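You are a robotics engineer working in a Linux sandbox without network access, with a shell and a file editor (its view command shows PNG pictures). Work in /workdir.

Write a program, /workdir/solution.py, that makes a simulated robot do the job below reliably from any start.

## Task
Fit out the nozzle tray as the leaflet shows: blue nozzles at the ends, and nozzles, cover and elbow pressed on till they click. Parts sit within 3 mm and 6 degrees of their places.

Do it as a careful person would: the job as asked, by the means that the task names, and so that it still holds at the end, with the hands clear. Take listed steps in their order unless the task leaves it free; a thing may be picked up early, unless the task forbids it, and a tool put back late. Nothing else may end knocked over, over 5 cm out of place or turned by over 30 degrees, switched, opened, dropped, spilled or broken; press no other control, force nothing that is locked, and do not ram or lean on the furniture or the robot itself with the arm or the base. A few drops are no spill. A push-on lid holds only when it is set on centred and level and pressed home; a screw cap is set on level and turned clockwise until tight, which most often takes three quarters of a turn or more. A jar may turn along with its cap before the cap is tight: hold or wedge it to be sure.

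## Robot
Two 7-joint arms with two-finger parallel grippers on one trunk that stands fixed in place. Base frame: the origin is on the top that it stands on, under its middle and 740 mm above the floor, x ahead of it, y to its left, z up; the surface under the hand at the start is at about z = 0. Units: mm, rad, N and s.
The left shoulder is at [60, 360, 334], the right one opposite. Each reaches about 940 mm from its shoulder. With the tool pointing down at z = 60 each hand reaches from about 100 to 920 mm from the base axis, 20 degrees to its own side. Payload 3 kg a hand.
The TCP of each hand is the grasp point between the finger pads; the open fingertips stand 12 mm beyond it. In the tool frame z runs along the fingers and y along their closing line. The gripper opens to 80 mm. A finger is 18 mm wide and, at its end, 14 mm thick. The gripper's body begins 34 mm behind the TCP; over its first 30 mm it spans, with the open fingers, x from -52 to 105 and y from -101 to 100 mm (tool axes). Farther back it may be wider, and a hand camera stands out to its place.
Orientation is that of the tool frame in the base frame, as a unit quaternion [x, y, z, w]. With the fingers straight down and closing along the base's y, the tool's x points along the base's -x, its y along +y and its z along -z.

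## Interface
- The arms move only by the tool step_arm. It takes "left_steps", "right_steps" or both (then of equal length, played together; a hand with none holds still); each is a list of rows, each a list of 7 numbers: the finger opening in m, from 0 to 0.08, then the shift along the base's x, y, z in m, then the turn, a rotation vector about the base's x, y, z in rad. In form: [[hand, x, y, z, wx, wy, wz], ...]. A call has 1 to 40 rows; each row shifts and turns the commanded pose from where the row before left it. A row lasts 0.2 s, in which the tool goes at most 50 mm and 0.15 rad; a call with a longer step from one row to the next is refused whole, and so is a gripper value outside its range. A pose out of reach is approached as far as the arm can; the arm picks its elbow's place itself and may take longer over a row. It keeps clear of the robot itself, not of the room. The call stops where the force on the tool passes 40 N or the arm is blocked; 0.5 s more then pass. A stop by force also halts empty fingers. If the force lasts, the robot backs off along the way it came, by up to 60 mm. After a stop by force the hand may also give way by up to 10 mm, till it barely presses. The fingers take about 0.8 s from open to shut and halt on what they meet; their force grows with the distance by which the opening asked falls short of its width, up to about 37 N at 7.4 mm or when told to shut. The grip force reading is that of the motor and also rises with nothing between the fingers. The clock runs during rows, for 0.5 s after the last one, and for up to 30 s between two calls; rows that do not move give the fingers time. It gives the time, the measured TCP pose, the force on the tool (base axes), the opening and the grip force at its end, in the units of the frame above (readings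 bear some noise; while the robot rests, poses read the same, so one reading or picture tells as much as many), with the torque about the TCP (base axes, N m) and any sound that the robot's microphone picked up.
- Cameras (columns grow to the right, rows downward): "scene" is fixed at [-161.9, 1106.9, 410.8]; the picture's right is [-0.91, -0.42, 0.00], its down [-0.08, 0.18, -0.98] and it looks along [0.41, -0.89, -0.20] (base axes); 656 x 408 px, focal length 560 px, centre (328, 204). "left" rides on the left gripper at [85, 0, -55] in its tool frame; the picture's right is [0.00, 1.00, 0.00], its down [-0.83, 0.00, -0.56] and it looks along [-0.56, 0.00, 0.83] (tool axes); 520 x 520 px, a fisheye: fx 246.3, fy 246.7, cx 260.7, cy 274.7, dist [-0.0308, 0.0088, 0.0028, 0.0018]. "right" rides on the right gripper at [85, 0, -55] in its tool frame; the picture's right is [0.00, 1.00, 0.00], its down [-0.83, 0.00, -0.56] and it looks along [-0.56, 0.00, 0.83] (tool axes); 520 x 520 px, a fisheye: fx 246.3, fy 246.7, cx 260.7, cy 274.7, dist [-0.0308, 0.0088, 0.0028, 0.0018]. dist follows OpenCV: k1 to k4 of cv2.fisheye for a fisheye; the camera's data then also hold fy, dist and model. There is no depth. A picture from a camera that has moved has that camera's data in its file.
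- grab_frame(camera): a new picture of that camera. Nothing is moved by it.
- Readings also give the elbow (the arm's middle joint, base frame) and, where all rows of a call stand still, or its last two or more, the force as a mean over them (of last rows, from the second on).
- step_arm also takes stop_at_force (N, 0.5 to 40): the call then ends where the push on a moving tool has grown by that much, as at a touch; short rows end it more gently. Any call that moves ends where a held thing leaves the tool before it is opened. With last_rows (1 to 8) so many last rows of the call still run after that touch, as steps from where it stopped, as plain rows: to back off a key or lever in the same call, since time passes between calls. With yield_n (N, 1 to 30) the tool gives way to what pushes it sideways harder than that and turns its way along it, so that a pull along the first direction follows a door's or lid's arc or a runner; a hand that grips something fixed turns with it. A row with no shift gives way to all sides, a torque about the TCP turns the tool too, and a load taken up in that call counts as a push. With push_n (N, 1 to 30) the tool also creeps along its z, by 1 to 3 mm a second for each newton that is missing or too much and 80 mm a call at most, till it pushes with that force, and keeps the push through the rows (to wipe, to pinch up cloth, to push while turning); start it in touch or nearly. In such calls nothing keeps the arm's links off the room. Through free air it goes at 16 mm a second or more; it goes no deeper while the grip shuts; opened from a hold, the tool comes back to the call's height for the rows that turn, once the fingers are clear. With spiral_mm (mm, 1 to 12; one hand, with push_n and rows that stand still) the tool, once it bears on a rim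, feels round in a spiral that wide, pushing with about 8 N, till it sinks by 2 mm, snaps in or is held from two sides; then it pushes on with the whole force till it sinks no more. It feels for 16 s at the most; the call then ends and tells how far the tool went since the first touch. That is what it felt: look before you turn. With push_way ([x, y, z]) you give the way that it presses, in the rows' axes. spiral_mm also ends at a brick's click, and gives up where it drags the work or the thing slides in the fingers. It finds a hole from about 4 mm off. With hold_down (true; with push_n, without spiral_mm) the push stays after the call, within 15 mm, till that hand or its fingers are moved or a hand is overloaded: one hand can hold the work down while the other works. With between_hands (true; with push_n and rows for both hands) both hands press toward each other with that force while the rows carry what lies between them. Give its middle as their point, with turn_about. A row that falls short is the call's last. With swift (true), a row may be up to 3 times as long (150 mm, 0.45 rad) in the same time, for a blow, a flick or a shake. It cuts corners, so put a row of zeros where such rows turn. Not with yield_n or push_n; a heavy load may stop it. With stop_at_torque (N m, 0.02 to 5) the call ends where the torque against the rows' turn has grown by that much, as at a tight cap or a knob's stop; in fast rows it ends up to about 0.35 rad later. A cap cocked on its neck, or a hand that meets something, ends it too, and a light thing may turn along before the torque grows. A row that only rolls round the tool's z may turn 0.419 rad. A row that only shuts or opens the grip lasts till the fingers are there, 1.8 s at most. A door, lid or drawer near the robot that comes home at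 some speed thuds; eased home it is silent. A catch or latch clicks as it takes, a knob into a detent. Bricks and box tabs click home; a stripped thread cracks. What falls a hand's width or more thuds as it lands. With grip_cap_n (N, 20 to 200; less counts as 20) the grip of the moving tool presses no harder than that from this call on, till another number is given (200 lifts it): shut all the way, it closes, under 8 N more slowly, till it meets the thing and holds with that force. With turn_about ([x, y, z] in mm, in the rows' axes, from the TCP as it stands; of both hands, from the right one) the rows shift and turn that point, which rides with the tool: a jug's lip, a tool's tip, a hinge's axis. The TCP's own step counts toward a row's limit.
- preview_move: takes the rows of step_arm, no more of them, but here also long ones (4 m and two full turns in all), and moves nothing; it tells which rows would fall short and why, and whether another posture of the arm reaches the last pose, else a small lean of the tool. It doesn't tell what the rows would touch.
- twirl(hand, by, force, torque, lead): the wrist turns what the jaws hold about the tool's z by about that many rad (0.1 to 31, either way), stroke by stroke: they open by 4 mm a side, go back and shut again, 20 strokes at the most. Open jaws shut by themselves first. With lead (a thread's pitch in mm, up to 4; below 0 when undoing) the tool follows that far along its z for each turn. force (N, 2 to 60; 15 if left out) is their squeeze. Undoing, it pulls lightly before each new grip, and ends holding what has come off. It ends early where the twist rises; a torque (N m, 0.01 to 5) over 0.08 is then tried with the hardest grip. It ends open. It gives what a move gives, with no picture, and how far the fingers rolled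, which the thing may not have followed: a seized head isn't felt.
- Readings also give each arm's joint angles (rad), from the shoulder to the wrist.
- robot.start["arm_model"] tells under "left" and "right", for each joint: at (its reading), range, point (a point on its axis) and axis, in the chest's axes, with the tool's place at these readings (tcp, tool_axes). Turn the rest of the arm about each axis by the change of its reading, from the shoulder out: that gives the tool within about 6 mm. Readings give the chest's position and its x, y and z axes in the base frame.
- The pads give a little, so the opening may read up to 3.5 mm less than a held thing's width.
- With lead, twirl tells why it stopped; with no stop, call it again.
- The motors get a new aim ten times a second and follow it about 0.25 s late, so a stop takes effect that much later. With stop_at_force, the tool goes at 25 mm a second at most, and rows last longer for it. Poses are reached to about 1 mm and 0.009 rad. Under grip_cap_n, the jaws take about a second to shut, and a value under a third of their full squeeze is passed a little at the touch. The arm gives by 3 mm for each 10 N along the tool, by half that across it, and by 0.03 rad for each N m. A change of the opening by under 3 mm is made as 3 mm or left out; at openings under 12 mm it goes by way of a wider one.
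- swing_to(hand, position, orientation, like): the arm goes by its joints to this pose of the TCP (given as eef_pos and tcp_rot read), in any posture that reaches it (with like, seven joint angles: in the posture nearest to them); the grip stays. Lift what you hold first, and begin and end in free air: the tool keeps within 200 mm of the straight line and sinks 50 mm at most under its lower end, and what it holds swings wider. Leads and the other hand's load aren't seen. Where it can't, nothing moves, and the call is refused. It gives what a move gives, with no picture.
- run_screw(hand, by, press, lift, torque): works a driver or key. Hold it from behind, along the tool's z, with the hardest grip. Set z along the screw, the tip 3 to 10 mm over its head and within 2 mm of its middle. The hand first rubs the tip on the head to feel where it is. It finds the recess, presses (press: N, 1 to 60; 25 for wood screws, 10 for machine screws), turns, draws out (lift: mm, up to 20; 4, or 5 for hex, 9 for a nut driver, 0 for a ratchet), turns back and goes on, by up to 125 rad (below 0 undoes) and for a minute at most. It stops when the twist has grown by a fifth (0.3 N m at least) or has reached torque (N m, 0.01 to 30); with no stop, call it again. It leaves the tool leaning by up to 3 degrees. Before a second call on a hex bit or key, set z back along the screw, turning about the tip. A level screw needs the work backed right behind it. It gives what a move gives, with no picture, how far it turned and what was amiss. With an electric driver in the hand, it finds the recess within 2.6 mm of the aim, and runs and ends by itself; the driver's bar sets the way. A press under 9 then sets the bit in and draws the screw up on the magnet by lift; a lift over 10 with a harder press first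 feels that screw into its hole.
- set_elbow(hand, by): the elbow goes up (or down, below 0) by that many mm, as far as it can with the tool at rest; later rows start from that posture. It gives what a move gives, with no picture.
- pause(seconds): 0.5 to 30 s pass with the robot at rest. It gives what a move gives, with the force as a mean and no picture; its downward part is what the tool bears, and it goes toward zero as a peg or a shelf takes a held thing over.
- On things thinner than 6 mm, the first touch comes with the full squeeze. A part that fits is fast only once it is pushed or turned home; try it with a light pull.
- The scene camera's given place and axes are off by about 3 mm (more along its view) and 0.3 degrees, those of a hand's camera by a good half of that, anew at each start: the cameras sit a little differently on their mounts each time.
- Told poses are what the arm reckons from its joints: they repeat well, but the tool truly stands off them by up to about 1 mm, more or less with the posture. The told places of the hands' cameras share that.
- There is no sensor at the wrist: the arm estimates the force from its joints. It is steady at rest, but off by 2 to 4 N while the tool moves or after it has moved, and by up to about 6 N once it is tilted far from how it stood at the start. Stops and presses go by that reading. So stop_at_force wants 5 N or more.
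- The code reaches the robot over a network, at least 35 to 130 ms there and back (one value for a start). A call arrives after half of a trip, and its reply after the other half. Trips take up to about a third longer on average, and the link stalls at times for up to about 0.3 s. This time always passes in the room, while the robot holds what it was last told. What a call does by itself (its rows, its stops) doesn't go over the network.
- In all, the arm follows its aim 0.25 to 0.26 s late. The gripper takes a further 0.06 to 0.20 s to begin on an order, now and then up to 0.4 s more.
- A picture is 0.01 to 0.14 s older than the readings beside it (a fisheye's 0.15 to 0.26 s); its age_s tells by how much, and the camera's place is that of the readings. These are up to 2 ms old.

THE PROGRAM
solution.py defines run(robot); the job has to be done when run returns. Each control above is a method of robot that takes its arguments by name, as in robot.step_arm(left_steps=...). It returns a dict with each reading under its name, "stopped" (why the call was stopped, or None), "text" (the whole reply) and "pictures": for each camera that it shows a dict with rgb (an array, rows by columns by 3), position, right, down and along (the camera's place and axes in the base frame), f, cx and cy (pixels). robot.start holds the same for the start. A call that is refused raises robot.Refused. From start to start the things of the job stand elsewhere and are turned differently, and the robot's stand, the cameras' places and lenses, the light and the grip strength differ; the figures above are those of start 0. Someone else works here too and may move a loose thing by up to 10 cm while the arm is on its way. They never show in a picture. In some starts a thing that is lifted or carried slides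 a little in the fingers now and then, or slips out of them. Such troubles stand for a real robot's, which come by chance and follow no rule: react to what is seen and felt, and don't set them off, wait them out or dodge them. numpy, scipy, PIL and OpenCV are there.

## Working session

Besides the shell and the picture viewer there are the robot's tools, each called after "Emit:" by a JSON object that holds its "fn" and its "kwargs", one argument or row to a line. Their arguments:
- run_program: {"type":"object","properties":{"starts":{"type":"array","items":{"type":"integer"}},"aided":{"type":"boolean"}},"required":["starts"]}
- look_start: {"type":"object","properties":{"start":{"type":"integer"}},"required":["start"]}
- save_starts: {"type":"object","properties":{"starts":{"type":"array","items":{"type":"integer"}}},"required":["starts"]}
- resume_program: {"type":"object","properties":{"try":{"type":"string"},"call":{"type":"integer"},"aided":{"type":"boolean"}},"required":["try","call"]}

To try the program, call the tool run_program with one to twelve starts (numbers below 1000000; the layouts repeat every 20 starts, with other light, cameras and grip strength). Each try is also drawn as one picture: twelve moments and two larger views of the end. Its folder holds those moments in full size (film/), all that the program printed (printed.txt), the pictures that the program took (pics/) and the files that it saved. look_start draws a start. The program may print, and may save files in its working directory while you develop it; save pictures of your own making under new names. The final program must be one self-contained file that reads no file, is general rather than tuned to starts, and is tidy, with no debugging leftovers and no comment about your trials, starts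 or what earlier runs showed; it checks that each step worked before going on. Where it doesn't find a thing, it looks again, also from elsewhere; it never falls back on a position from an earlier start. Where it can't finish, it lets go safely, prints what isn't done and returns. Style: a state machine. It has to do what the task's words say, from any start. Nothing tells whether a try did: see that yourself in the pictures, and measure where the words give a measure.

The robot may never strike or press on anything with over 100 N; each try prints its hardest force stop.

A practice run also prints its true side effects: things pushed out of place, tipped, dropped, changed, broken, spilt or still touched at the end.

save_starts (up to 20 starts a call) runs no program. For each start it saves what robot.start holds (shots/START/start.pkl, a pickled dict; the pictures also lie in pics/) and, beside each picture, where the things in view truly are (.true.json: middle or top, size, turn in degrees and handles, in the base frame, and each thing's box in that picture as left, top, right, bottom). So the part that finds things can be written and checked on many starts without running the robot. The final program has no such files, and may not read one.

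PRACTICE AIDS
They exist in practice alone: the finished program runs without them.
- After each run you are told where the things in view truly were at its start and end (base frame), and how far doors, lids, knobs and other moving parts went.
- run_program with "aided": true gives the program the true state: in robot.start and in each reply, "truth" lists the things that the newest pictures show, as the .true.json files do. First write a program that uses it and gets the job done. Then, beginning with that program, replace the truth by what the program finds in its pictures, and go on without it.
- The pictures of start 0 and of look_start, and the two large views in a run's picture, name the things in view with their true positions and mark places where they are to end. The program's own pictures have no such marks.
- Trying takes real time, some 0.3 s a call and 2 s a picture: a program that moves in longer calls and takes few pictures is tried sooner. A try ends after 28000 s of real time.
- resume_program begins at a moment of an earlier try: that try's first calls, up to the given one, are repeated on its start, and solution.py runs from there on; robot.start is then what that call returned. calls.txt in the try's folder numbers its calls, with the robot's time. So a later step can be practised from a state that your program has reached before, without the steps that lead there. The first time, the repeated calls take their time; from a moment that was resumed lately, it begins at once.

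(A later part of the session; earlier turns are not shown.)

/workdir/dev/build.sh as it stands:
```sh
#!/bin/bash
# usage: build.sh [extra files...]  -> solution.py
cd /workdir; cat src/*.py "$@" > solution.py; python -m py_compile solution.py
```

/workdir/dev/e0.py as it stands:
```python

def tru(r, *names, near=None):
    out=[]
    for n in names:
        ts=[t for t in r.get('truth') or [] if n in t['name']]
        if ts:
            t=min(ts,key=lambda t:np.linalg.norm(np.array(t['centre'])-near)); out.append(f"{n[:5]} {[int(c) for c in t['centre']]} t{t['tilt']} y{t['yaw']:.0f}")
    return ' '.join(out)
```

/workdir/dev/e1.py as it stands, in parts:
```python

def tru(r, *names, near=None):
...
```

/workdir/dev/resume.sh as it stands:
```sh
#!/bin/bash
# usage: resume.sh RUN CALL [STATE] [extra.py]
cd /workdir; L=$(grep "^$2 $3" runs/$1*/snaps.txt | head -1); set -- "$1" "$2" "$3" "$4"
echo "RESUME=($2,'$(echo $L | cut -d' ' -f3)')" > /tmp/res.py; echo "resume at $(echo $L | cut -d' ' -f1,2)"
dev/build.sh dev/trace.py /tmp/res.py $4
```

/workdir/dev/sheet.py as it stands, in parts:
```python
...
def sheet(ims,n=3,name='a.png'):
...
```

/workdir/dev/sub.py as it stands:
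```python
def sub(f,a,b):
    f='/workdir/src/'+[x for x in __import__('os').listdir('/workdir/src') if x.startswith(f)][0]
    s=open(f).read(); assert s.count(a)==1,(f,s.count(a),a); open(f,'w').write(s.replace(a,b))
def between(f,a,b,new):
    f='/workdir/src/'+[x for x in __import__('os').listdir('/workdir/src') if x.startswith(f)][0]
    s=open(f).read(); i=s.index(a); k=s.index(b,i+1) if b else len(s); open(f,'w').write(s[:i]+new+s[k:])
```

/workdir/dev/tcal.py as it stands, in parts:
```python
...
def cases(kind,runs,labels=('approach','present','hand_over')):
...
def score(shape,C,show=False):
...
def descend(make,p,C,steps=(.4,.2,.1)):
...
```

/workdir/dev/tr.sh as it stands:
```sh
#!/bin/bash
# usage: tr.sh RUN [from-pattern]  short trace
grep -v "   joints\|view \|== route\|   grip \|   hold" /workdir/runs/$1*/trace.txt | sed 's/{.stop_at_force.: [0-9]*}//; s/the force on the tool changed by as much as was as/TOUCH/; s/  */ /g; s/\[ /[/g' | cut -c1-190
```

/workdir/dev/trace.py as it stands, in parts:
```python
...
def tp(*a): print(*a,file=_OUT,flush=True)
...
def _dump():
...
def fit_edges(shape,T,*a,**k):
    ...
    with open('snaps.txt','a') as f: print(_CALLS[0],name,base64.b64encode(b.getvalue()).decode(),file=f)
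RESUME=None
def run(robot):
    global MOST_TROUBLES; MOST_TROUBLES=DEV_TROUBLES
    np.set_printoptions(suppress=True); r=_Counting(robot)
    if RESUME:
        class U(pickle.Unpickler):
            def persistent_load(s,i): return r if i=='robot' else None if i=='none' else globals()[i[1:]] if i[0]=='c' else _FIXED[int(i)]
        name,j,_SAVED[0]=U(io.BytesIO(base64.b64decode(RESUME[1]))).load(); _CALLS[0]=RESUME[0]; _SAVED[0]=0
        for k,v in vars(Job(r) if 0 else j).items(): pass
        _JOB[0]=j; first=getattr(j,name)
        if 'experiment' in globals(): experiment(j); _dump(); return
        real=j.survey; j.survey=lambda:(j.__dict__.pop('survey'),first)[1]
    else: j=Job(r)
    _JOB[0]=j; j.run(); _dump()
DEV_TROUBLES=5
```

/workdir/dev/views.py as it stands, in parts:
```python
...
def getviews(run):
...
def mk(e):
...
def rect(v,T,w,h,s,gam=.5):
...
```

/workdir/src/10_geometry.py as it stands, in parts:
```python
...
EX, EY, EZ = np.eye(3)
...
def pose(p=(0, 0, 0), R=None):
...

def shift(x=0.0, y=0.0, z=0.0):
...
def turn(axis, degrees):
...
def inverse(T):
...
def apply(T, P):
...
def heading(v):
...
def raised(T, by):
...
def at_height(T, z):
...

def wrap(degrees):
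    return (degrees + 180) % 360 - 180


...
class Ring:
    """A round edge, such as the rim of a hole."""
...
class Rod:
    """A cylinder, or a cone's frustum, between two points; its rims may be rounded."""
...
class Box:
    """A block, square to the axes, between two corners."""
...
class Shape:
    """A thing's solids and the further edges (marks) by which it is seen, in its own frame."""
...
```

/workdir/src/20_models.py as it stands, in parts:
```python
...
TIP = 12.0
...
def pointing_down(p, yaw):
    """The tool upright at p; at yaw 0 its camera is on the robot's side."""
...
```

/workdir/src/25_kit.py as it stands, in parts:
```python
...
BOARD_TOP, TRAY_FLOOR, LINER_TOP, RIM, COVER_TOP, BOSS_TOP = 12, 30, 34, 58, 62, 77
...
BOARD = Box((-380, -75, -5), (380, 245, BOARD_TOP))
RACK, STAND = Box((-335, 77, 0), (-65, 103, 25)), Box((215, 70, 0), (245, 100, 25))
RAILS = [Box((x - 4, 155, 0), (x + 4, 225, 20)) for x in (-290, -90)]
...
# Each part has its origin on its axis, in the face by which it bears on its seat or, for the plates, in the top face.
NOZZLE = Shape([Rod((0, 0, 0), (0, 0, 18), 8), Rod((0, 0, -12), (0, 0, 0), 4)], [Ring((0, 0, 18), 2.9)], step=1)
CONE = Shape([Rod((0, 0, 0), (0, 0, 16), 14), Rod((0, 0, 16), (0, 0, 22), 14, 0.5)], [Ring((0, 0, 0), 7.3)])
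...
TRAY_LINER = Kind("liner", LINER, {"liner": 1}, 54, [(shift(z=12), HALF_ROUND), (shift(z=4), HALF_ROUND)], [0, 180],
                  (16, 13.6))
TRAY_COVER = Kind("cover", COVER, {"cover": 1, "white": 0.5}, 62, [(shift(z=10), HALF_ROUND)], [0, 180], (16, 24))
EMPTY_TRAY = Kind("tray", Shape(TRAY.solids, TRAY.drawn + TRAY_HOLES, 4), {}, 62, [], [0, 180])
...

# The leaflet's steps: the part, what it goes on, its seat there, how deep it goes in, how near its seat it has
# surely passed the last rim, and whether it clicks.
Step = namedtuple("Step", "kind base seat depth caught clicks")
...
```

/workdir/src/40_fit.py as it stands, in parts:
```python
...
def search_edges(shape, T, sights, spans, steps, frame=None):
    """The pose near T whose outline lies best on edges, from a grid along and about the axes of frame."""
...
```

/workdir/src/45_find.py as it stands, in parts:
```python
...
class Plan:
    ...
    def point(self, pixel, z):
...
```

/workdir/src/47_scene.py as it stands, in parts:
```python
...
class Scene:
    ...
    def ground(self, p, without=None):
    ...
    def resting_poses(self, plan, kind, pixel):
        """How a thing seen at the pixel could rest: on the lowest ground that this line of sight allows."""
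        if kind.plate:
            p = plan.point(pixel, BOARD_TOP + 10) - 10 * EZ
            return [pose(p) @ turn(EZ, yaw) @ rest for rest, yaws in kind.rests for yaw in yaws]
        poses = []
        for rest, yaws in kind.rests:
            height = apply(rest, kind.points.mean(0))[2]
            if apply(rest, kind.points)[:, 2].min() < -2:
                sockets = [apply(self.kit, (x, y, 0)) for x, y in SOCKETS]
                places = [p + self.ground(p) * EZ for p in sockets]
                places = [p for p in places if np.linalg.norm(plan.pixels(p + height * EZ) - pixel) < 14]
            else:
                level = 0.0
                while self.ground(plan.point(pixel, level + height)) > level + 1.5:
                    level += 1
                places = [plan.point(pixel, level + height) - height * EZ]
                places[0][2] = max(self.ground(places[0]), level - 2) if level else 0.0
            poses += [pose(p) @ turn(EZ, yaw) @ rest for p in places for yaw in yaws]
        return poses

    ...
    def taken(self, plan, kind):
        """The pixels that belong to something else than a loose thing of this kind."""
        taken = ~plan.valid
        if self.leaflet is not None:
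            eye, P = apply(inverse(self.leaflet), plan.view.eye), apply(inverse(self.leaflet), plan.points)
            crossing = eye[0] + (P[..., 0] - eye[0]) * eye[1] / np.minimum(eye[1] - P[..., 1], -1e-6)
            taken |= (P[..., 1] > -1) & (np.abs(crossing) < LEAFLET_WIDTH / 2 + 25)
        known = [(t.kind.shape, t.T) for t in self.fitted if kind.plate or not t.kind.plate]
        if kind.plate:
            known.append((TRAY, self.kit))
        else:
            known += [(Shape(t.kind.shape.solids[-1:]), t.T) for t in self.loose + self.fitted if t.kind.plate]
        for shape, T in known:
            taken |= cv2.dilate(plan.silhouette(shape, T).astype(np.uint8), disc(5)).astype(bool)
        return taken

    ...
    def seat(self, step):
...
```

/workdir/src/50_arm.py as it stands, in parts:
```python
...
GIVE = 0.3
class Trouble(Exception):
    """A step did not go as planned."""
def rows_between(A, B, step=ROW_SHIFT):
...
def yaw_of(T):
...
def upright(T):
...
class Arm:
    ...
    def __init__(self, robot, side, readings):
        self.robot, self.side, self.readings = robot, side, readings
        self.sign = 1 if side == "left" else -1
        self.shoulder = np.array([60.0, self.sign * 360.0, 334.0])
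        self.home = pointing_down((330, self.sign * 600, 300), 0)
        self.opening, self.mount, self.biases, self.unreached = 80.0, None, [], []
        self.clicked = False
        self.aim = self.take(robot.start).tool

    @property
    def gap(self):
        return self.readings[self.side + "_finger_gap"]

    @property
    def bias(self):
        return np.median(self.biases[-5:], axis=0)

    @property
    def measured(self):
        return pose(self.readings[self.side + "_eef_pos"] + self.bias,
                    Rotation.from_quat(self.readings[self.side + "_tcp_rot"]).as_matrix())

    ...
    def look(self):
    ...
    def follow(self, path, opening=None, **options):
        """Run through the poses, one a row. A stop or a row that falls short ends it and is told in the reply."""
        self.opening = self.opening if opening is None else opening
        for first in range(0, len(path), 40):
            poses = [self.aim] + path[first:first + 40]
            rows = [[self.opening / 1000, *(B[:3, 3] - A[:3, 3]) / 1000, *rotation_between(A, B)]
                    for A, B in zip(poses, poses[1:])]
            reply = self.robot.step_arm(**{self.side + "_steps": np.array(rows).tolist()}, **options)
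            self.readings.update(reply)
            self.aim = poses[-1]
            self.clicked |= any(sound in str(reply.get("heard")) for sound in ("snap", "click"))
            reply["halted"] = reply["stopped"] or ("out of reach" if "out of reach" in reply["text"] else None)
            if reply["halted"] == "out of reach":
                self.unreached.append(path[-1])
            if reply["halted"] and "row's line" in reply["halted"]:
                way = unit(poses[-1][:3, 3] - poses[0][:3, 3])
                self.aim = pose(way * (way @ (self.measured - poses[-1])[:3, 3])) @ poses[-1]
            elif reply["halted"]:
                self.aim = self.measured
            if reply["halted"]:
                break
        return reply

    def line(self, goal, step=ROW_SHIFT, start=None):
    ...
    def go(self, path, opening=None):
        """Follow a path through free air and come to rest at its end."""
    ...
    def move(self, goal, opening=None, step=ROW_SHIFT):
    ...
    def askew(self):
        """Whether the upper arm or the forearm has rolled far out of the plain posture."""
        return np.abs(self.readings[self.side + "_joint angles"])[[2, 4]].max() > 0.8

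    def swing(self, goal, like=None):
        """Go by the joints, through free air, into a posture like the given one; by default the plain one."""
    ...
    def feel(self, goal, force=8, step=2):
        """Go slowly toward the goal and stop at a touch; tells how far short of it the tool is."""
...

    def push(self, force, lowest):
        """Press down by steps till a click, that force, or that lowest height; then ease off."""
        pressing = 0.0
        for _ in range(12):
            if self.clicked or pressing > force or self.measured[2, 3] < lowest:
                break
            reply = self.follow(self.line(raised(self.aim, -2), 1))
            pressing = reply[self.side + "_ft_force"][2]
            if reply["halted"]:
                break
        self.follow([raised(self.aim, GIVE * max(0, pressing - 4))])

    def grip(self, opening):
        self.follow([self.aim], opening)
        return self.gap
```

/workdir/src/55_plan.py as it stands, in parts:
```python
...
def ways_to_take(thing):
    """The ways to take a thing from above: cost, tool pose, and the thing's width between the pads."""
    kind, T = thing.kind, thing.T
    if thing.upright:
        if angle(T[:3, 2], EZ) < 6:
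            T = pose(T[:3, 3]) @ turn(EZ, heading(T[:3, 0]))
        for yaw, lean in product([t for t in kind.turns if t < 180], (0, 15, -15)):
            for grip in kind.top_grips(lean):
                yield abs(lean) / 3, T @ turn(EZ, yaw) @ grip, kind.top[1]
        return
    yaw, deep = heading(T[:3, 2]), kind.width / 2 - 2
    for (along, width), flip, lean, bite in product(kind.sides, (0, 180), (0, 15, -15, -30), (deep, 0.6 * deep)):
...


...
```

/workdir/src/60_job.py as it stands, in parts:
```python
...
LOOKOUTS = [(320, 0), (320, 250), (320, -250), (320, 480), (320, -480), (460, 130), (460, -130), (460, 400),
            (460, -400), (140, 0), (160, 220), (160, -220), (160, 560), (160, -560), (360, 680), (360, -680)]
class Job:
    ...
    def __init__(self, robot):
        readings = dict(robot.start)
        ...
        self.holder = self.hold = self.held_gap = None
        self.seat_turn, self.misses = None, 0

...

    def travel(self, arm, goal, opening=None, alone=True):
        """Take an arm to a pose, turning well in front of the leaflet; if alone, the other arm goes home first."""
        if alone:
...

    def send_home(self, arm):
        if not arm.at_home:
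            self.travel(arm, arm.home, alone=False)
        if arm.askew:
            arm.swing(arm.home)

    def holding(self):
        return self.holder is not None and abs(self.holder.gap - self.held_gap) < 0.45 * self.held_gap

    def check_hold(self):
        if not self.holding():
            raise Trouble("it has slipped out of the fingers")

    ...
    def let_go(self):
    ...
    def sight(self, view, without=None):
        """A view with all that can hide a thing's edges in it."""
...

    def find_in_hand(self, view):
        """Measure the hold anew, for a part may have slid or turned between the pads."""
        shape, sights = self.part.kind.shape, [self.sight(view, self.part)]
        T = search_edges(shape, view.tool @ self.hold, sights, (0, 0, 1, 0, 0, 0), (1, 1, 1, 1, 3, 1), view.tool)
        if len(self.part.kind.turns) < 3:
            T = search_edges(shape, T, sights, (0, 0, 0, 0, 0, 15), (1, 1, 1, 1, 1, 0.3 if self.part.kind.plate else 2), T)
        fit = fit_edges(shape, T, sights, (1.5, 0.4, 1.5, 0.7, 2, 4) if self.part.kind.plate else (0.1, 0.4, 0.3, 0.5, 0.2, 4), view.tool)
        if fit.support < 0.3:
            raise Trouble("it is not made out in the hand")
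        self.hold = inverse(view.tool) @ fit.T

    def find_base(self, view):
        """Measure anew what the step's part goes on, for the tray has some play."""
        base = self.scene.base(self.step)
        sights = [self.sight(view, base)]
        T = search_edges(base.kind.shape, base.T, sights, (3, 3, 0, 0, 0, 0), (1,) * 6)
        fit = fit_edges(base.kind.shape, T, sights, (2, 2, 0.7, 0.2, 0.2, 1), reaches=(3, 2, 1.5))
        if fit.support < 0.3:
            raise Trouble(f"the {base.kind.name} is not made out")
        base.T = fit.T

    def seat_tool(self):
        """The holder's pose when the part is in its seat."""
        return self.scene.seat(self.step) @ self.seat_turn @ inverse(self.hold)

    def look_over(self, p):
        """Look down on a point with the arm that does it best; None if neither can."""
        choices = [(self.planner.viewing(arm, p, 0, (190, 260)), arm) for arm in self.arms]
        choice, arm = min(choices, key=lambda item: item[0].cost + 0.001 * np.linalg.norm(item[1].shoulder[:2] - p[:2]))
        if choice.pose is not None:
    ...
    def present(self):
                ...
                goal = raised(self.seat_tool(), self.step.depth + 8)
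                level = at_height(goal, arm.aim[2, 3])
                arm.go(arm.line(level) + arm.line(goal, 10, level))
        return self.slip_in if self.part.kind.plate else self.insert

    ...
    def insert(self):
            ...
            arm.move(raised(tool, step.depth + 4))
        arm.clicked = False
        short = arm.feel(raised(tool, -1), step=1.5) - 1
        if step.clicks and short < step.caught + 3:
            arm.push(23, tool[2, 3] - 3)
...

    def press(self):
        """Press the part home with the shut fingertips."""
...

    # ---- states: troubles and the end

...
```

```bash
cd /workdir/dev; cat > tcal2.py <<'EOF'
from tcal import *
np.set_printoptions(suppress=True)
if sys.argv[1]=='n':
    C=cases('nozzle',['027_']); C=[c for i,c in enumerate(C) if i%3!=2]
    mk_=lambda p:Shape([Rod((0,0,0),(0,0,12),p['R'],fillet=p['f']),Rod((0,0,8),(0,0,18),p['R'],fillet=p['t']),Rod((0,0,-12),(0,0,4),p['r'],fillet=p['g'])],[Ring((0,0,18),p['b'])],step=1)
    p=descend(mk_,dict(R=8,f=1.2,t=.6,r=4,g=1.9,b=2.7),C,(.4,.15)); score(mk_(p),C,True)
else:
    C=cases('cone',['027_']); print(score(CONE,C,True))
    mk_=lambda p:Shape([Rod((0,0,0),(0,0,p['h']),p['R'],fillet=p['f']),Rod((0,0,p['h']-p['f']),(0,0,22),p['R']-.3,p['t'])],[Ring((0,0,0),7.3)])
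    p=descend(mk_,dict(R=14,f=.8,h=16,t=.5),C,(.8,.4,.15)); score(mk_(p),C,True)
EOF
python tcal2.py c & python tcal2.py n > /tmp/n.txt; wait; cat /tmp/n.txt
```

```text
approach cone 0.82 sup 0.87 d(tool) [0.6 0.4 0.2] rot [ 0.5  1.  -0. ]
present cone 0.72 sup 0.78 d(tool) [-0.7 -0.3 -0.1] rot [ 0.6 -0.4  0. ]
present cone 0.75 sup 0.84 d(tool) [-0.1 -0.2  0.2] rot [0.3 0.2 0. ]
0.7657553896617514
0.714 {'R': 14, 'f': 0.0, 'h': 16, 't': 2.1}
0.717 {'R': 14, 'f': 0.0, 'h': 16, 't': 2.5}
0.719 {'R': 14, 'f': 0.0, 'h': 16, 't': 2.35}
approach cone 0.73 sup 0.85 d(tool) [0.5 0.4 0. ] rot [0.4 0.2 0. ]
present cone 0.72 sup 0.81 d(tool) [-0.6 -0.3 -0.3] rot [ 0.6 -0.7  0. ]
present cone 0.71 sup 0.82 d(tool) [ 0.  -0.1  0. ] rot [ 0.2 -0.2  0. ]
0.577 {'R': 8, 'f': 0.4, 't': 0.2, 'r': 4, 'g': 1.5, 'b': 2.7}
0.578 {'R': 8, 'f': 0.25, 't': 0.2, 'r': 4, 'g': 1.5, 'b': 2.85}
approach white 0.66 sup 0.76 d(tool) [ 0.3  0.7 -0. ] rot [-0.3 -0.5 -0. ]
present white 0.55 sup 0.59 d(tool) [-1.5  0.   0.2] rot [-0.3 -1.7 -0. ]
approach white 0.70 sup 0.82 d(tool) [-0.1  0.4  0. ] rot [-0.6 -0.3 -0. ]
present white 0.53 sup 0.59 d(tool) [-0.9  0.  -0.1] rot [-0.3 -1.2  0. ]
approach white 0.61 sup 0.68 d(tool) [-0.1  0.1 -0. ] rot [ 0.   1.5 -0.5]
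present white 0.55 sup 0.61 d(tool) [-1.4  0.   0.3] rot [-0.1 -1.8  0. ]
approach white 0.66 sup 0.74 d(tool) [-0.3  0.5 -0.1] rot [-0.   1.2 -0.1]
present white 0.59 sup 0.65 d(tool) [-0.9  0.1 -0.1] rot [-0.6 -1.2 -0. ]
approach blue  0.61 sup 0.66 d(tool) [-0.4  0.6  0.1] rot [-0.3  0.2 -0. ]
present blue  0.49 sup 0.55 d(tool) [-0.7  0.2 -0.2] rot [-0.9 -0.7 -0. ]
present blue  0.50 sup 0.55 d(tool) [-0.3 -0.3  0.5] rot [-0.3 -0.6  0. ]
present blue  0.54 sup 0.64 d(tool) [-0.1 -0.1  0.1] rot [-0.   0.3  0. ]
present blue  0.57 sup 0.60 d(tool) [-0.7 -0.1  0.3] rot [ 0.3 -0.7  0. ]
present blue  0.54 sup 0.62 d(tool) [-0.3 -0.   0.1] rot [ 0.2 -0.3 -0. ]
```

```bash
cd /workdir/dev; python - <<'EOF'
from sub import *
sub('25_','NOZZLE = Shape([Rod((0, 0, 0), (0, 0, 18), 8), Rod((0, 0, -12), (0, 0, 0), 4)], [Ring((0, 0, 18), 2.9)], step=1)',
'NOZZLE = Shape([Rod((0, 0, 0), (0, 0, 18), 8, fillet=0.6), Rod((0, 0, -12), (0, 0, 4), 4, fillet=1.7)],\n               [Ring((0, 0, 18), 2.75)], step=1)')
EOF
cd ..; cat dev/e0.py > dev/e1.py; cat >> dev/e1.py <<'EOF'
def experiment(j):
    arm,tool=j.holder,j.seat_tool()
    def rep(s):
        r=j.robot.grab_frame(camera=arm.side); print(s,(arm.measured-tool)[:3,3].round(1),arm.readings[arm.side+'_ft_force'],arm.clicked,tru(r,'blue','nozzle tray','liner',near=tool[:3,3]))
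    arm.clicked=False
    arm.move(raised(tool,16)); arm.feel(raised(tool,-1),step=1.5); rep('touch')
    arm.push(23,tool[2,3]+4.6); rep('pushed')
    j.part.T=j.scene.seat(j.step)@j.seat_turn; j.let_go(); rep('released')
    arm.move(raised(arm.aim,24),step=6); rep('up')
    j.grip=j.grip._replace(arm=arm,tool=tool); j.press(); rep('pressed')
    arm.move(raised(arm.aim,10),30); rep('end')
EOF
dev/resume.sh 027_ 208 insert dev/e1.py; sed -i 's/^RESUME=None/RESUME=None\nRod.fillet=0.0/' dev/trace.py
```

```text
resume at 208 insert
```

Emit:
{"fn": "resume_program", "kwargs": {
  "try": "027_start23",
  "call": 208,
  "aided": true
}}

```text
start 23: the program ran to its end; ended at 464 s after 22 calls; force stops 0; side effects: none; picture: runs/028_start23/film.png
truly, at the start (base frame, mm): tray liner middle [440.0, 80.0, 30.0], turned -90.0 degrees; splash cone middle [330.0, -259.0, 23.0], turned -105.0 degrees; white drip nozzle middle [367.0, 232.0, 20.0], turned -21.0 degrees; white drip nozzle middle [340.0, 112.0, 28.0], turned -90.0 degrees; blue drip nozzle middle [340.0, 156.0, 28.0], turned -90.0 degrees; white drip nozzle middle [367.0, 69.0, 20.0], turned 160.0 degrees; white drip nozzle middle [340.0, -20.0, 28.0], turned -90.0 degrees; blue drip nozzle middle [340.0, 24.0, 28.0], turned -90.0 degrees; tray cover middle [468.0, -248.0, 25.0], turned -87.0 degrees; feed elbow middle [390.0, -420.0, 20.0], turned -85.0 degrees; tray leaflet middle [623.0, -105.0, 133.0], turned -89.0 degrees; tray kit board middle [335.0, -110.0, 16.0], turned -90.0 degrees
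truly, at the end (base frame, mm): tray liner middle [250.0, -111.0, 40.0], turned 90.0 degrees; splash cone middle [330.0, -259.0, 23.0], turned -105.0 degrees; white drip nozzle middle [250.0, -147.0, 38.0], turned -112.0 degrees; white drip nozzle middle [250.0, -30.0, 37.0], turned -45.0 degrees; blue drip nozzle middle [250.0, 13.0, 38.0], turned 30.0 degrees; white drip nozzle middle [251.0, -191.0, 37.0], turned 41.0 degrees; white drip nozzle middle [250.0, -74.0, 38.0], turned -30.0 degrees; blue drip nozzle middle [340.0, 24.0, 28.0], turned -90.0 degrees; tray cover middle [468.0, -248.0, 25.0], turned -87.0 degrees; feed elbow middle [390.0, -421.0, 20.0], turned -85.0 degrees; nozzle tray middle [250.0, -110.0, 35.0], turned -90.0 degrees; tray kit board middle [335.0, -110.0, 16.0], turned -90.0 degrees; tray leaflet middle [623.0, -105.0, 133.0], turned -89.0 degrees
touch [-0.9 -0.8  8.2] [-0.4, -1.4, -0.3] False blue [249, 13, 44] t6 y31 nozzl [250, -110, 35] t0 y-90 liner [250, -111, 40] t0 y90
pushed [-0.5 -0.3  1.3] [-0.9, 0.2, 3.9] True blue [249, 13, 38] t5 y31 nozzl [250, -110, 35] t0 y-90 liner [250, -111, 40] t0 y90
released [-0.7 -1.3  0.1] [-1.5, -0.6, 0.1] True blue [250, 13, 38] t5 y30 nozzl [250, -110, 35] t0 y-90 liner [250, -111, 40] t0 y90
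up [-1.  -0.7 24.7] [-0.3, -0.5, -1.6] True blue [250, 13, 38] t5 y30 nozzl [250, -110, 35] t0 y-90 liner [250, -111, 40] t0 y90
pressed [-1.  -0.4 27.3] [0.8, -1.6, -1.1] True blue [250, 13, 38] t2 y30 nozzl [250, -110, 35] t0 y-90 liner [250, -111, 40] t0 y90
end [-0.6  0.1 37.8] [1.5, -1.0, -1.2] True blue [250, 13, 38] t2 y30 nozzl [250, -110, 35] t0 y-90 liner [250, -111, 40] t0 y90
```

```bash
cd /workdir/dev; python - <<'EOF'
from sub import *
between('50_','    def push(self','    def grip(self','''    def push(self, force, lowest):
        """Press down by steps till a click, that force, or that lowest height; then ease off."""
        pressing, clicks = 0.0, self.clicks
        for _ in range(12):
            if self.clicks > clicks or pressing > force or self.measured[2, 3] < lowest:
                break
            reply = self.follow(self.line(raised(self.aim, -2), 1))
            pressing = reply[self.side + "_ft_force"][2]
            if reply["halted"]:
                break
        self.follow([raised(self.aim, GIVE * max(0, pressing - 4))])

''')
sub('50_','self.clicked = False','self.clicks = 0')
sub('50_','self.clicked |= any(','self.clicks += any(')
sub('50_','[[2, 4]].max() > 0.8','[[2, 4]].max() > 1.15')
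between('60_','    def send_home(self','    def holding','''    def send_home(self, arm):
        """Take an arm out of the way, and on its way back into the plain posture if it has left it."""
        if arm.askew and not arm.at_home:
            high = at_height(upright(arm.aim), 270)
            self.travel(arm, shift(min(0, 380 - high[0, 3])) @ high, alone=False)
            arm.swing(arm.aim)
        if not arm.at_home:
            self.travel(arm, arm.home, alone=False)
        if arm.askew:
            arm.swing(arm.home)

''')
between('60_','    def find_in_hand(self','    def seat_tool','''    def find_in_hand(self, view):
        """Measure the hold anew, for a part may have slid or turned between the pads."""
        kind, sights = self.part.kind, [self.sight(view, self.part)]
        pads, T = view.tool @ shift(z=TIP / 2), view.tool @ self.hold
        fits = []
        for slid in (False, True):
            if slid:
                T = search_edges(kind.shape, T, sights, (2, 0, 7, 0, 18, 0), (1, 1, 1, 1, 3, 1), pads)
            if len(kind.turns) < 3:
                T = search_edges(kind.shape, T, sights, (0, 0, 0, 0, 0, 15), (1,) * 5 + (0.3 if kind.plate else 2,), T)
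            sigma = (1.5, 0.4, 1.5, 0.7, 3, 4) if slid or kind.plate else (0.15, 0.4, 0.3, 0.5, 0.3, 4)
            fits.append(fit_edges(kind.shape, T, sights, sigma, pads))
        fit = fits[fits[1].support > fits[0].support + 0.15]
        if fit.support < 0.35:
            raise Trouble("it is not made out in the hand")
        self.hold = inverse(view.tool) @ fit.T

    def find_base(self, view):
        """Measure anew what the step's part goes on, for the tray has some play."""
        base = self.scene.base(self.step)
        sights = [self.sight(view, base)]
        T = at_height(level(base.T), LEVELS[base.kind])
        T = search_edges(base.kind.shape, T, sights, (3, 3, 0, 0, 0, 0), (1,) * 6)
        fit = fit_edges(base.kind.shape, T, sights, (2, 2, 0.7, 0.15, 0.15, 1), reaches=(3, 2, 1.5))
        if fit.support < 0.3:
            raise Trouble(f"the {base.kind.name} is not made out")
        base.T = fit.T

''')
sub('10_','def wrap(degrees):','''def level(T):
    return pose(T[:3, 3]) @ turn(EZ, heading(T[:3, 0]))


def wrap(degrees):''')
sub('55_','T = pose(T[:3, 3]) @ turn(EZ, heading(T[:3, 0]))','T = level(T)')
sub('25_','\n# The leaflet\'s steps','LEVELS = {EMPTY_TRAY: 0, TRAY_LINER: LINER_TOP, TRAY_COVER: COVER_TOP}\n\n# The leaflet\'s steps')
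sub('60_','''                level = at_height(goal, arm.aim[2, 3])
                arm.go(arm.line(level) + arm.line(goal, 10, level))''','''                over = at_height(goal, arm.aim[2, 3])
                arm.go(arm.line(over) + arm.line(goal, 10, over))''')
sub('47_','''                level = 0.0
                while self.ground(plan.point(pixel, level + height)) > level + 1.5:
                    level += 1
                places = [plan.point(pixel, level + height) - height * EZ]
                places[0][2] = max(self.ground(places[0]), level - 2) if level else 0.0''','''                z = 0.0
                while self.ground(plan.point(pixel, z + height)) > z + 1.5:
                    z += 1
                places = [plan.point(pixel, z + height) - height * EZ]
                places[0][2] = max(self.ground(places[0]), z - 2) if z else 0.0''')
between('60_','        arm.clicked = False\n','    # ---- states: troubles','''        self.clicks = arm.clicks
        short = arm.feel(raised(tool, -1), step=1.5) - 1
        if step.clicks and not self.clicked and short < step.caught + 0.8:
            arm.push(23, tool[2, 3] - 3)
        short = arm.measured[2, 3] - tool[2, 3]
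        self.check_hold()
        if short > step.caught and not self.clicked:
            self.misses += 1
            raise Trouble(f"it has landed {short:.0f} mm above its seat")
        self.part.T = self.scene.seat(step) @ self.seat_turn
        self.let_go()
        arm.move(raised(arm.aim, 24), step=6)
        return self.press if step.clicks else self.check

    def press(self):
        """Press the part level, and home if it has not clicked yet, with the shut fingertips."""
        arm = self.fitter
        top = apply(self.part.T, (0, 0, self.part.kind.points[:, 2].max()))
        tool = pointing_down(top + TIP * EZ, yaw_of(arm.aim))
        arm.move(raised(tool, 14), 0)
        arm.feel(raised(tool, -3), step=1.5)
        if not self.clicked:
            arm.push(32, tool[2, 3] - 3)
        arm.push(14, tool[2, 3] - 3)
        arm.move(raised(tool, 14))
        return self.check

    def check(self):
        """See that the part sits in its seat."""
        arm, step, seat = self.fitter, self.step, self.part.T
        arm.move(at_height(upright(arm.aim), max(100, seat[2, 3] + 60)), 50)
        sights = [self.sight(arm.look(), self.part)]
        T = search_edges(step.kind.shape, seat, sights, (2, 2, 0, 0, 0, 0), (1,) * 6)
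        fit = fit_edges(step.kind.shape, T, sights, (1.5, 1.5, 1, 1, 1, 5), reaches=(3, 2, 1.5))
        if fit.support < 0.4 or rows_between(seat, fit.T, 4) > 1:
            raise Trouble("it does not sit in its seat")
        if step.clicks and not self.clicked:
            print(f"The {step.kind.name} sits in its seat, but was not heard to click.")
        self.part.T = level(fit.T @ inverse(self.seat_turn))
        self.scene.fitted.append(self.part)
        self.steps.pop(0)
        self.troubles, self.misses, self.lookouts, self.part = 0, 0, list(LOOKOUTS), None
        return self.choose

''')
sub('60_','        self.clicks = arm.clicks\n','        self.fitter, self.clicks = arm, arm.clicks\n')
sub('60_','self.seat_turn, self.misses = None, 0','self.fitter, self.seat_turn, self.clicks, self.misses = None, None, 0, 0')
sub('60_','''    def travel(self, arm''','''    @property
    def clicked(self):
        return self.fitter.clicks > self.clicks

    def travel(self, arm''')
EOF
cat > t13.py <<'EOF'
from views import *
L=getviews('027_'); kit=L[8]['kit']; ims=[]
for i in (2,4):
    v=mk(L[i]); ims.append(rect(v,kit@shift(0,-50,12),240,80,3,.8))
sheet(ims,1)
EOF
python t13.py
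```

```text
(no output)
```

View /workdir/v/a.png

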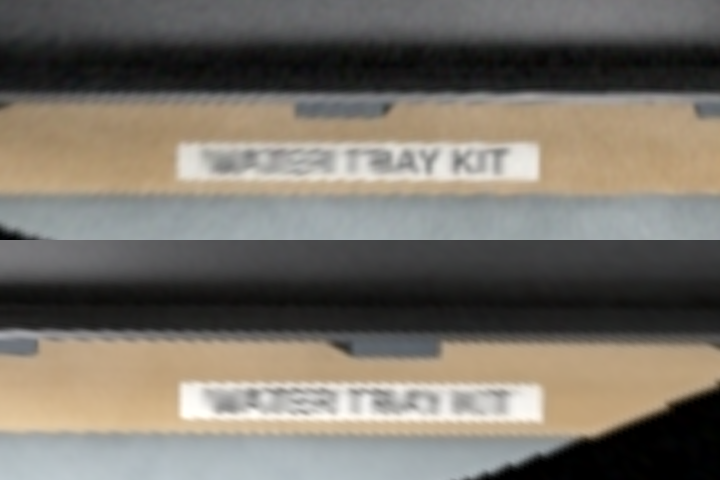

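```bash
cd /workdir/dev; python - <<'EOF'
from sub import *
sub('25_','RACK, STAND =','LABEL = Box((-61, -71, BOARD_TOP - 1), (61, -57, BOARD_TOP))\nRACK, STAND =')
sub('47_','''            known += [(Shape(t.kind.shape.solids[-1:])''','''            known.append((Shape([LABEL]), self.kit))
            known += [(Shape(t.kind.shape.solids[-1:])''')
sub('60_','short < step.caught + 0.8:','short < step.caught + 3:')
sub('60_','''        if fit.support < 0.4 or rows_between(seat, fit.T, 4) > 1:
            raise Trouble("it does not sit in its seat")
        if step.clicks and not self.clicked:
            print(f"The {step.kind.name} sits in its seat, but was not heard to click.")
        self.part.T = level(fit.T @ inverse(self.seat_turn))
''','''        seen = fit.support > 0.4 and rows_between(seat, fit.T, 4) < 1
        if not seen and not self.clicked:
            raise Trouble("it does not sit in its seat")
        if step.clicks and not (seen and self.clicked):
            print(f"The {step.kind.name} was not both heard to click and seen in its seat.")
        self.part.T = level((fit.T if seen else seat) @ inverse(self.seat_turn))
''')
s=open('trace.py').read()
s=s.replace("""    _JOB[0]=j; j.run(); _dump()""","""    _JOB[0]=j; j.run(); _dump(); tp('END',j.left.readings['time_s'],[s.kind.name for s in j.steps])""")
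open('trace.py','w').write(s)
EOF
cd ..; dev/build.sh dev/trace.py
```

```text
(no output)
```

Emit:
{"fn": "run_program", "kwargs": {
  "starts": [23,28],
  "aided": true
}}

```text
start 23: the program ran to its end; ended at 597 s after 321 calls; force stops 0; side effects: none; picture: runs/029_start23/film.png
truly, at the start (base frame, mm): tray liner middle [440.0, 80.0, 30.0], turned -90.0 degrees; splash cone middle [330.0, -259.0, 23.0], turned -105.0 degrees; white drip nozzle middle [367.0, 232.0, 20.0], turned -21.0 degrees; white drip nozzle middle [340.0, 112.0, 28.0], turned -90.0 degrees; blue drip nozzle middle [340.0, 156.0, 28.0], turned -90.0 degrees; white drip nozzle middle [367.0, 69.0, 20.0], turned 160.0 degrees; white drip nozzle middle [340.0, -20.0, 28.0], turned -90.0 degrees; blue drip nozzle middle [340.0, 24.0, 28.0], turned -90.0 degrees; tray cover middle [468.0, -248.0, 25.0], turned -87.0 degrees; feed elbow middle [390.0, -420.0, 20.0], turned -85.0 degrees; tray leaflet middle [623.0, -105.0, 133.0], turned -89.0 degrees; tray kit board middle [335.0, -110.0, 16.0], turned -90.0 degrees
truly, at the end (base frame, mm): tray liner middle [251.0, -110.0, 40.0], turned 90.0 degrees; splash cone middle [400.0, 30.0, 23.0], turned -86.0 degrees; white drip nozzle middle [250.0, -146.0, 37.0], turned -117.0 degrees; white drip nozzle middle [250.0, -30.0, 37.0], turned -46.0 degrees; blue drip nozzle middle [250.0, 14.0, 37.0], turned -105.0 degrees; white drip nozzle middle [250.0, -191.0, 37.0], turned 42.0 degrees; white drip nozzle middle [250.0, -74.0, 37.0], turned -30.0 degrees; blue drip nozzle middle [251.0, -235.0, 37.0], turned -90.0 degrees; tray cover middle [468.0, -248.0, 25.0], turned -87.0 degrees; feed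 elbow middle [390.0, -420.0, 20.0], turned -85.0 degrees
cone: it is not under the hand
cone: it is not where it was seen
cone: it has landed 16 mm above its seat
cone: it has landed 15 mm above its seat
cone: it has landed 16 mm above its seat
Not done: cone, cover, elbow

start 28: the program ran to its end; ended at 360 s after 222 calls; force stops 0; side effects: none; picture: runs/029_start28/film.png
truly, at the start (base frame, mm): tray liner middle [440.0, 80.0, 30.0], turned -90.0 degrees; splash cone middle [383.0, -116.0, 23.0], turned 125.0 degrees; white drip nozzle middle [386.0, 304.0, 8.0], turned -48.0 degrees; white drip nozzle middle [381.0, 115.0, 20.0], turned 117.0 degrees; blue drip nozzle middle [340.0, 156.0, 28.0], turned -90.0 degrees; white drip nozzle middle [340.0, 68.0, 28.0], turned -90.0 degrees; white drip nozzle middle [340.0, -20.0, 28.0], turned -90.0 degrees; blue drip nozzle middle [380.0, 45.0, 20.0], turned -135.0 degrees; tray cover middle [440.0, -300.0, 25.0], turned -90.0 degrees; feed elbow middle [368.0, -325.0, 20.0], turned -82.0 degrees; tray leaflet middle [625.0, -105.0, 133.0], turned -89.0 degrees; tray kit board middle [335.0, -110.0, 16.0], turned -90.0 degrees; nozzle tray middle [250.0, -110.0, 35.0], turned -90.0 degrees
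truly, at the end (base frame, mm): tray liner middle [250.0, -110.0, 40.0], turned 90.0 degrees; splash cone middle [383.0, -116.0, 23.0], turned 125.0 degrees; white drip nozzle middle [438.0, 30.0, 27.0], turned 20.0 degrees; white drip nozzle middle [380.0, 114.0, 20.0], turned -161.0 degrees; blue drip nozzle middle [340.0, 156.0, 28.0], turned -90.0 degrees; white drip nozzle middle [250.0, -30.0, 37.0], turned -45.0 degrees; white drip nozzle middle [250.0, -74.0, 37.0], turned -30.0 degrees; blue drip nozzle middle [379.0, 46.0, 20.0], turned 137.0 degrees; tray cover middle [440.0, -300.0, 25.0], turned -90.0 degrees; feed elbow middle [368.0, -325.0, 20.0], turned -82.0 degrees
white nozzle: it has landed 17 mm above its seat
white nozzle: it has landed 17 mm above its seat
white nozzle: it has landed 17 mm above its seat
white nozzle: it has landed 18 mm above its seat
white nozzle: it has landed 18 mm above its seat
Not done: white nozzle, white nozzle, blue nozzle, blue nozzle, cone, cover, elbow
```

```bash
cd /workdir; dev/tr.sh 029_start23 | sed -n '/choose \[cone/,$p' | head -48 | cut -c1-170; echo ------; dev/tr.sh 029_start28 | grep -v "^ push" | awk '/choose/{n++} n>=4' | head -48 | cut -c1-170
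```

```text
== choose [cone] t=500.9 call=273
 part [331.6 -258.8 22.1] up=True sc=0.91 grip right cost 0.1 w28 o40 at [331.6 -258.9 32. ] yaw 45 lean 0 room 5.4 cpu 1.0
== inspect [cone] t=500.9 call=273
 part [331.4 -258. 22.8] up=True sc=0.92 grip right cost 0.1 w28 o40 at [331.6 -257.7 32.8] yaw 45 lean 0 room 5.4 cpu 2.3
== approach [cone] t=510.5 call=276
 swing right [-0.4 -0.8 0.8 2.8 0.6 1.1 -0.8] -> [0.4 -0.6 0. 2.8 0. 0.9 -0.4] err [0.4 -0.2 -0.4]
 fit approach cone sup 0.00 at [331.6 -256.7 12.3] d [0. 0. 0.] ERR [-49.6 -56. 0.3] tilt 1.8/0 yaw -0.0/-101.0
 !! Trouble it is not under the hand
== recover [cone] t=522.7 call=281
== choose [cone] t=525.8 call=283
 part [331.4 -258. 22.8] up=True sc=0.92 grip right cost 0.1 w28 o40 at [331.6 -257.7 32.8] yaw 45 lean 0 room 5.4 cpu 1.0
== inspect [cone] t=525.8 call=283
 !! Trouble it is not where it was seen
== recover [cone] t=528.4 call=285
== choose [cone] t=532.7 call=287
 part [382. -199.6 22.3] up=True sc=0.89 grip left cost 0.0 w28 o40 at [382.1 -199.5 32.3] yaw -105 lean 0 room 6.0 cpu 1.0
== inspect [cone] t=532.7 call=287
 part [382.1 -201.4 22.6] up=True sc=0.93 grip left cost 0.2 w28 o40 at [381.8 -201.8 32.6] yaw -105 lean 0 room 5.9 cpu 2.0
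== approach [cone] t=542.0 call=290
 fit approach cone sup 0.88 at [381.8 -201.7 11.9] d [-0.1 0.1 -0.2] ERR [0.8 -0.6 -0.1] tilt 0.9/0 yaw -0.0/-101.0
== pick [cone] t=545.9 call=292
 feel left at [381.4 -203.8 32.8] goal [381.5 -202.3 32.4] F [-1.2, -1.6, 0.1] gap 40.1 
== present [cone] t=553.0 call=296
 fit find_in_hand cone sup 0.77 at [222.5 -94.5 101.9] d [-0. -0. 0.1] ERR [0.6 -0.4 -0.1] tilt 0.7/1 yaw -105.1/154.0
 fit find_in_hand cone sup 0.80 at [222.7 -94.6 102. ] d [0.1 -0.1 0.2] ERR [0.6 -0.4 0. ] tilt 1.0/1 yaw -105.1/154.0
 fit find_base liner sup 0.92 at [252.3 -111.1 33.8] d [-0.4 -0.4 -0.2] ERR [1.4 -1.1 -0.2] tilt 0.1/0 yaw -90.1/90.0
 fit find_in_hand cone sup 0.79 at [252.9 -113.4 57.8] d [0. -0. -0.] ERR [0.9 -0.3 -0.2] tilt 0.6/1 yaw -105.3/154.0
 fit find_in_hand cone sup 0.79 at [253.2 -113.6 58. ] d [0.4 -0.2 0.2] ERR [1.2 -0.4 0. ] tilt 1.1/1 yaw -105.1/154.0
 fit find_base liner sup 0.77 at [252.4 -111. 33.7] d [0. 0.1 -0.3] ERR [1.4 -1. -0.3] tilt 0.1/0 yaw -90.2/90.0
== insert [cone] t=560.0 call=300
 feel left at [250.7 -112.3 71. ] goal [250.3 -109.7 53.5] F [0.7, -1.4, -0.3] gap 26.9 TOUCH 
 !! Trouble it has landed 16 mm above its seat
== recover [cone] t=563.4 call=302
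== present [cone] t=564.9 call=303
 fit find_in_hand cone sup 0.79 at [222.4 -95.4 100.7] d [-0. 0. 0.2] ERR [0.4 -0.4 -0.3] tilt 0.3/0 yaw -105.1/154.0
 fit find_in_hand cone sup 0.79 at [222.4 -95.5 100.8] d [-0.9 0.5 -0.8] ERR [0.4 -0.4 -0.2] tilt 0.3/0 yaw -105.1/154.0
 fit find_base liner sup 0.92 at [252.4 -111.3 33.7] d [0. -0.3 -0.3] ERR [1.4 -1.3 -0.3] tilt 0.1/0 yaw -90.1/90.0
 fit find_in_hand cone sup 0.83 at [253. -113.4 57. ] d [0. -0. -0.] ERR [1.1 -0.3 -0. ] tilt 0.3/0 yaw -104.9/154.0
 fit find_in_hand cone sup 0.85 at [253.2 -113.5 57.1] d [0.2 -0.1 0.1] ERR [1.2 -0.4 0.1] tilt 0.3/0 yaw -104.9/154.0
 fit find_base liner sup 0.76 at [252.5 -110.8 33.9] d [0.1 -0.5 -0.1] ERR [1.5 -0.8 -0.1] tilt 0.1/0 yaw -90.2/90.0
== insert [cone] t=569.0 call=307
 feel left at [251.1 -110.9 69.3] goal [250.4 -109.6 53.5] F [0.6, -0.7, -0.8] gap 26.9 TOUCH 
 !! Trouble it has landed 15 mm above its seat
== recover [cone] t=572.8 call=309
== present [cone] t=574.2 call=310
 fit find_in_hand cone sup 0.28 at [222.9 -95.2 101.6] d [-0.1 0.1 0.6] ERR [1. -1.2 0.6] tilt 0.3/7 yaw -105.1/154.0
 fit find_in_hand cone sup 0.82 at [221.5 -94.4 101.3] d [-1.1 0.6 -0.5] ERR [0.7 -1.1 0.2] tilt 7.2/7 yaw -105.6/154.0
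 fit find_base liner sup 0.92 at [252.5 -111.3 33.8] d [0. 0.5 -0.2] ERR [1.5 -1.3 -0.2] tilt 0.1/0 yaw -90.1/90.0
------
== choose [white nozzle] t=169.0 call=91
 part [384. 304. 7.7] up=False sc=0.74 grip left cost 1.3 w8 o20 at [395.1 314.9 13.9] yaw -135 lean 0 room 3.9 cpu 1.0
== inspect [white nozzle] t=169.0 call=91
 part [384.5 303.7 7.9] up=False sc=0.82 grip left cost 1.3 w8 o20 at [396. 314.2 13.8] yaw -138 lean 0 room 3.8 cpu 1.5
== approach [white nozzle] t=180.9 call=94
 swing left [-0.4 -1. 0.8 2.9 0.7 1.2 -2.6] -> [0.4 -0.7 -0. 2.9 -0. 1. -2. ] err [0.1 -0.4 -0.6]
 fit approach drip sup 0.82 at [387.2 307.1 7.7] d [0.1 -0.1 -0.2] ERR [-1. 1. -0.3] tilt 89.9/90 yaw -47.7/-48.0
== pick [white nozzle] t=195.4 call=99
 feel left at [397.9 314.8 14.3] goal [396. 315.1 13.7] F [0.0, 0.7, 3.1] gap 19.9 
== hand_over [white nozzle] t=202.4 call=103
 swing right [-1.4 -0.7 0.7 2.7 0.5 1.1 -1.1] -> [-1.3 1. 1.9 2.6 -0.6 0.5 1.1] err [0.1 0.2 0.2]
 fit hand_over drip sup 0.90 at [409.9 42.7 140.4] d [-0.7 -0.4 1. ] ERR [-1.1 -2.5 0.4] tilt 46.5/47 yaw -1.1/-74.0
 feel right at [409.6 28.8 153.8] goal [409.6 28.2 154.1] F [1.9, 2.0, 0.0] gap 31.6 
 swing left [0. -0.4 0.6 2.6 0.3 0.9 -1.2] -> [0.6 -0.4 0. 2.6 0. 0.9 -0.9] err [0.5 -0.1 0. ]
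== present [white nozzle] t=229.7 call=117
 fit find_in_hand drip sup 0.78 at [281.5 -130. 102.1] d [0. 0. -0.2] ERR [-0.5 -2. 0.1] tilt 0.3/1 yaw 30.2/-46.0
 fit find_in_hand drip sup 0.91 at [282.7 -129.3 101.2] d [0.3 0.2 -0.2] ERR [0.6 -1.3 -0.8] tilt 1.1/1 yaw 30.2/-46.0
 fit find_base liner sup 0.74 at [251. -111.5 34. ] d [0.6 -0. 0. ] ERR [1. -1.5 0. ] tilt 0.1/0 yaw -89.7/90.0
 fit find_in_hand drip sup 0.78 at [251.1 -147.5 54. ] d [0.1 0. 0. ] ERR [-0.9 -1.5 1. ] tilt 0.3/1 yaw 30.1/-46.0
 fit find_in_hand drip sup 0.80 at [251.4 -147.3 53.8] d [0.4 0.2 -0.2] ERR [-0.6 -1.3 0.8] tilt 0.9/1 yaw 30.2/-46.0
 fit find_base liner sup 0.87 at [250.7 -111.2 34.4] d [-0.2 0.4 0.4] ERR [0.7 -1.2 0.4] tilt 0.0/0 yaw -89.7/90.0
== insert [white nozzle] t=234.1 call=121
 feel right at [250.6 -146.4 70.9] goal [250.7 -147.3 52.9] F [0.6, 0.0, 1.7] gap 14.8 
 !! Trouble it has landed 17 mm above its seat
== recover [white nozzle] t=251.0 call=136
== present [white nozzle] t=252.4 call=137
 fit find_in_hand drip sup 0.45 at [281.3 -129.2 144. ] d [-0. -0.1 -0.2] ERR [-0.7 -2.2 2. ] tilt 0.2/1 yaw 30.4/-43.0
 fit find_in_hand drip sup 0.81 at [282.6 -128.5 141.8] d [0.4 0.2 -0.4] ERR [0.5 -1.5 -0.2] tilt 0.8/1 yaw 30.3/-43.0
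 fit find_base liner sup 0.79 at [252.3 -111.1 33.9] d [0.5 0.1 -0.1] ERR [2.3 -1.1 -0.1] tilt 0.1/0 yaw -89.7/90.0
 fit find_in_hand drip sup 0.84 at [251.9 -147.1 95.6] d [-0.1 0. -0. ] ERR [1. -1.1 -0.4] tilt 0.2/2 yaw 30.4/-43.0
 fit find_in_hand drip sup 0.83 at [251.7 -147.3 95.9] d [-0.4 -0.2 0.2] ERR [0.7 -1.3 -0.1] tilt 0.4/2 yaw 30.4/-43.0
 fit find_base liner sup 0.93 at [250.8 -111.5 33.9] d [0.5 -0.4 -0.1] ERR [0.8 -1.5 -0.1] tilt 0.0/0 yaw -89.7/90.0
== insert [white nozzle] t=256.4 call=141
 feel right at [249.9 -148. 96.6] goal [249.7 -148.2 54.9] F [2.2, 1.2, 2.1] gap 14.8 
 !! Trouble it has landed 17 mm above its seat
== recover [white nozzle] t=273.4 call=156
== present [white nozzle] t=274.7 call=157
 fit find_in_hand drip sup 0.84 at [281.4 -130.1 142.1] d [0. -0.1 -0.1] ERR [1.4 -1.1 -0.9] tilt 0.3/1 yaw 30.1/-40.0
 fit find_in_hand drip sup 0.85 at [281.3 -130.1 142.2] d [-0.1 -0.2 0. ] ERR [1.3 -1.1 -0.8] tilt 0.5/1 yaw 30.2/-40.0
 fit find_base liner sup 0.81 at [252.7 -111. 34. ] d [-0.1 -0.5 -0. ] ERR [2.7 -1. -0. ] tilt 0.1/0 yaw -89.7/90.0
 fit find_in_hand drip sup 0.85 at [252.7 -146.7 95.9] d [-0.1 0. -0. ] ERR [0.7 -0.7 -1.1] tilt 0.1/1 yaw 30.7/-39.0
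 fit find_in_hand drip sup 0.85 at [252.3 -146.9 96.3] d [-0.5 -0.2 0.3] ERR [0.3 -0.9 -0.7] tilt 0.1/1 yaw 30.7/-39.0
 fit find_base liner sup 0.94 at [250.9 -111.4 33.9] d [0.2 -0.4 -0.1] ERR [0.9 -1.4 -0.1] tilt 0.0/0 yaw -89.7/90.0
== insert [white nozzle] t=278.7 call=161
 feel right at [248.5 -148.9 97.3] goal [248.6 -148.8 55.1] F [0.6, 0.7, 0.1] gap 14.6 
 !! Trouble it has landed 17 mm above its seat
== recover [white nozzle] t=295.6 call=176
== present [white nozzle] t=297.0 call=177
```

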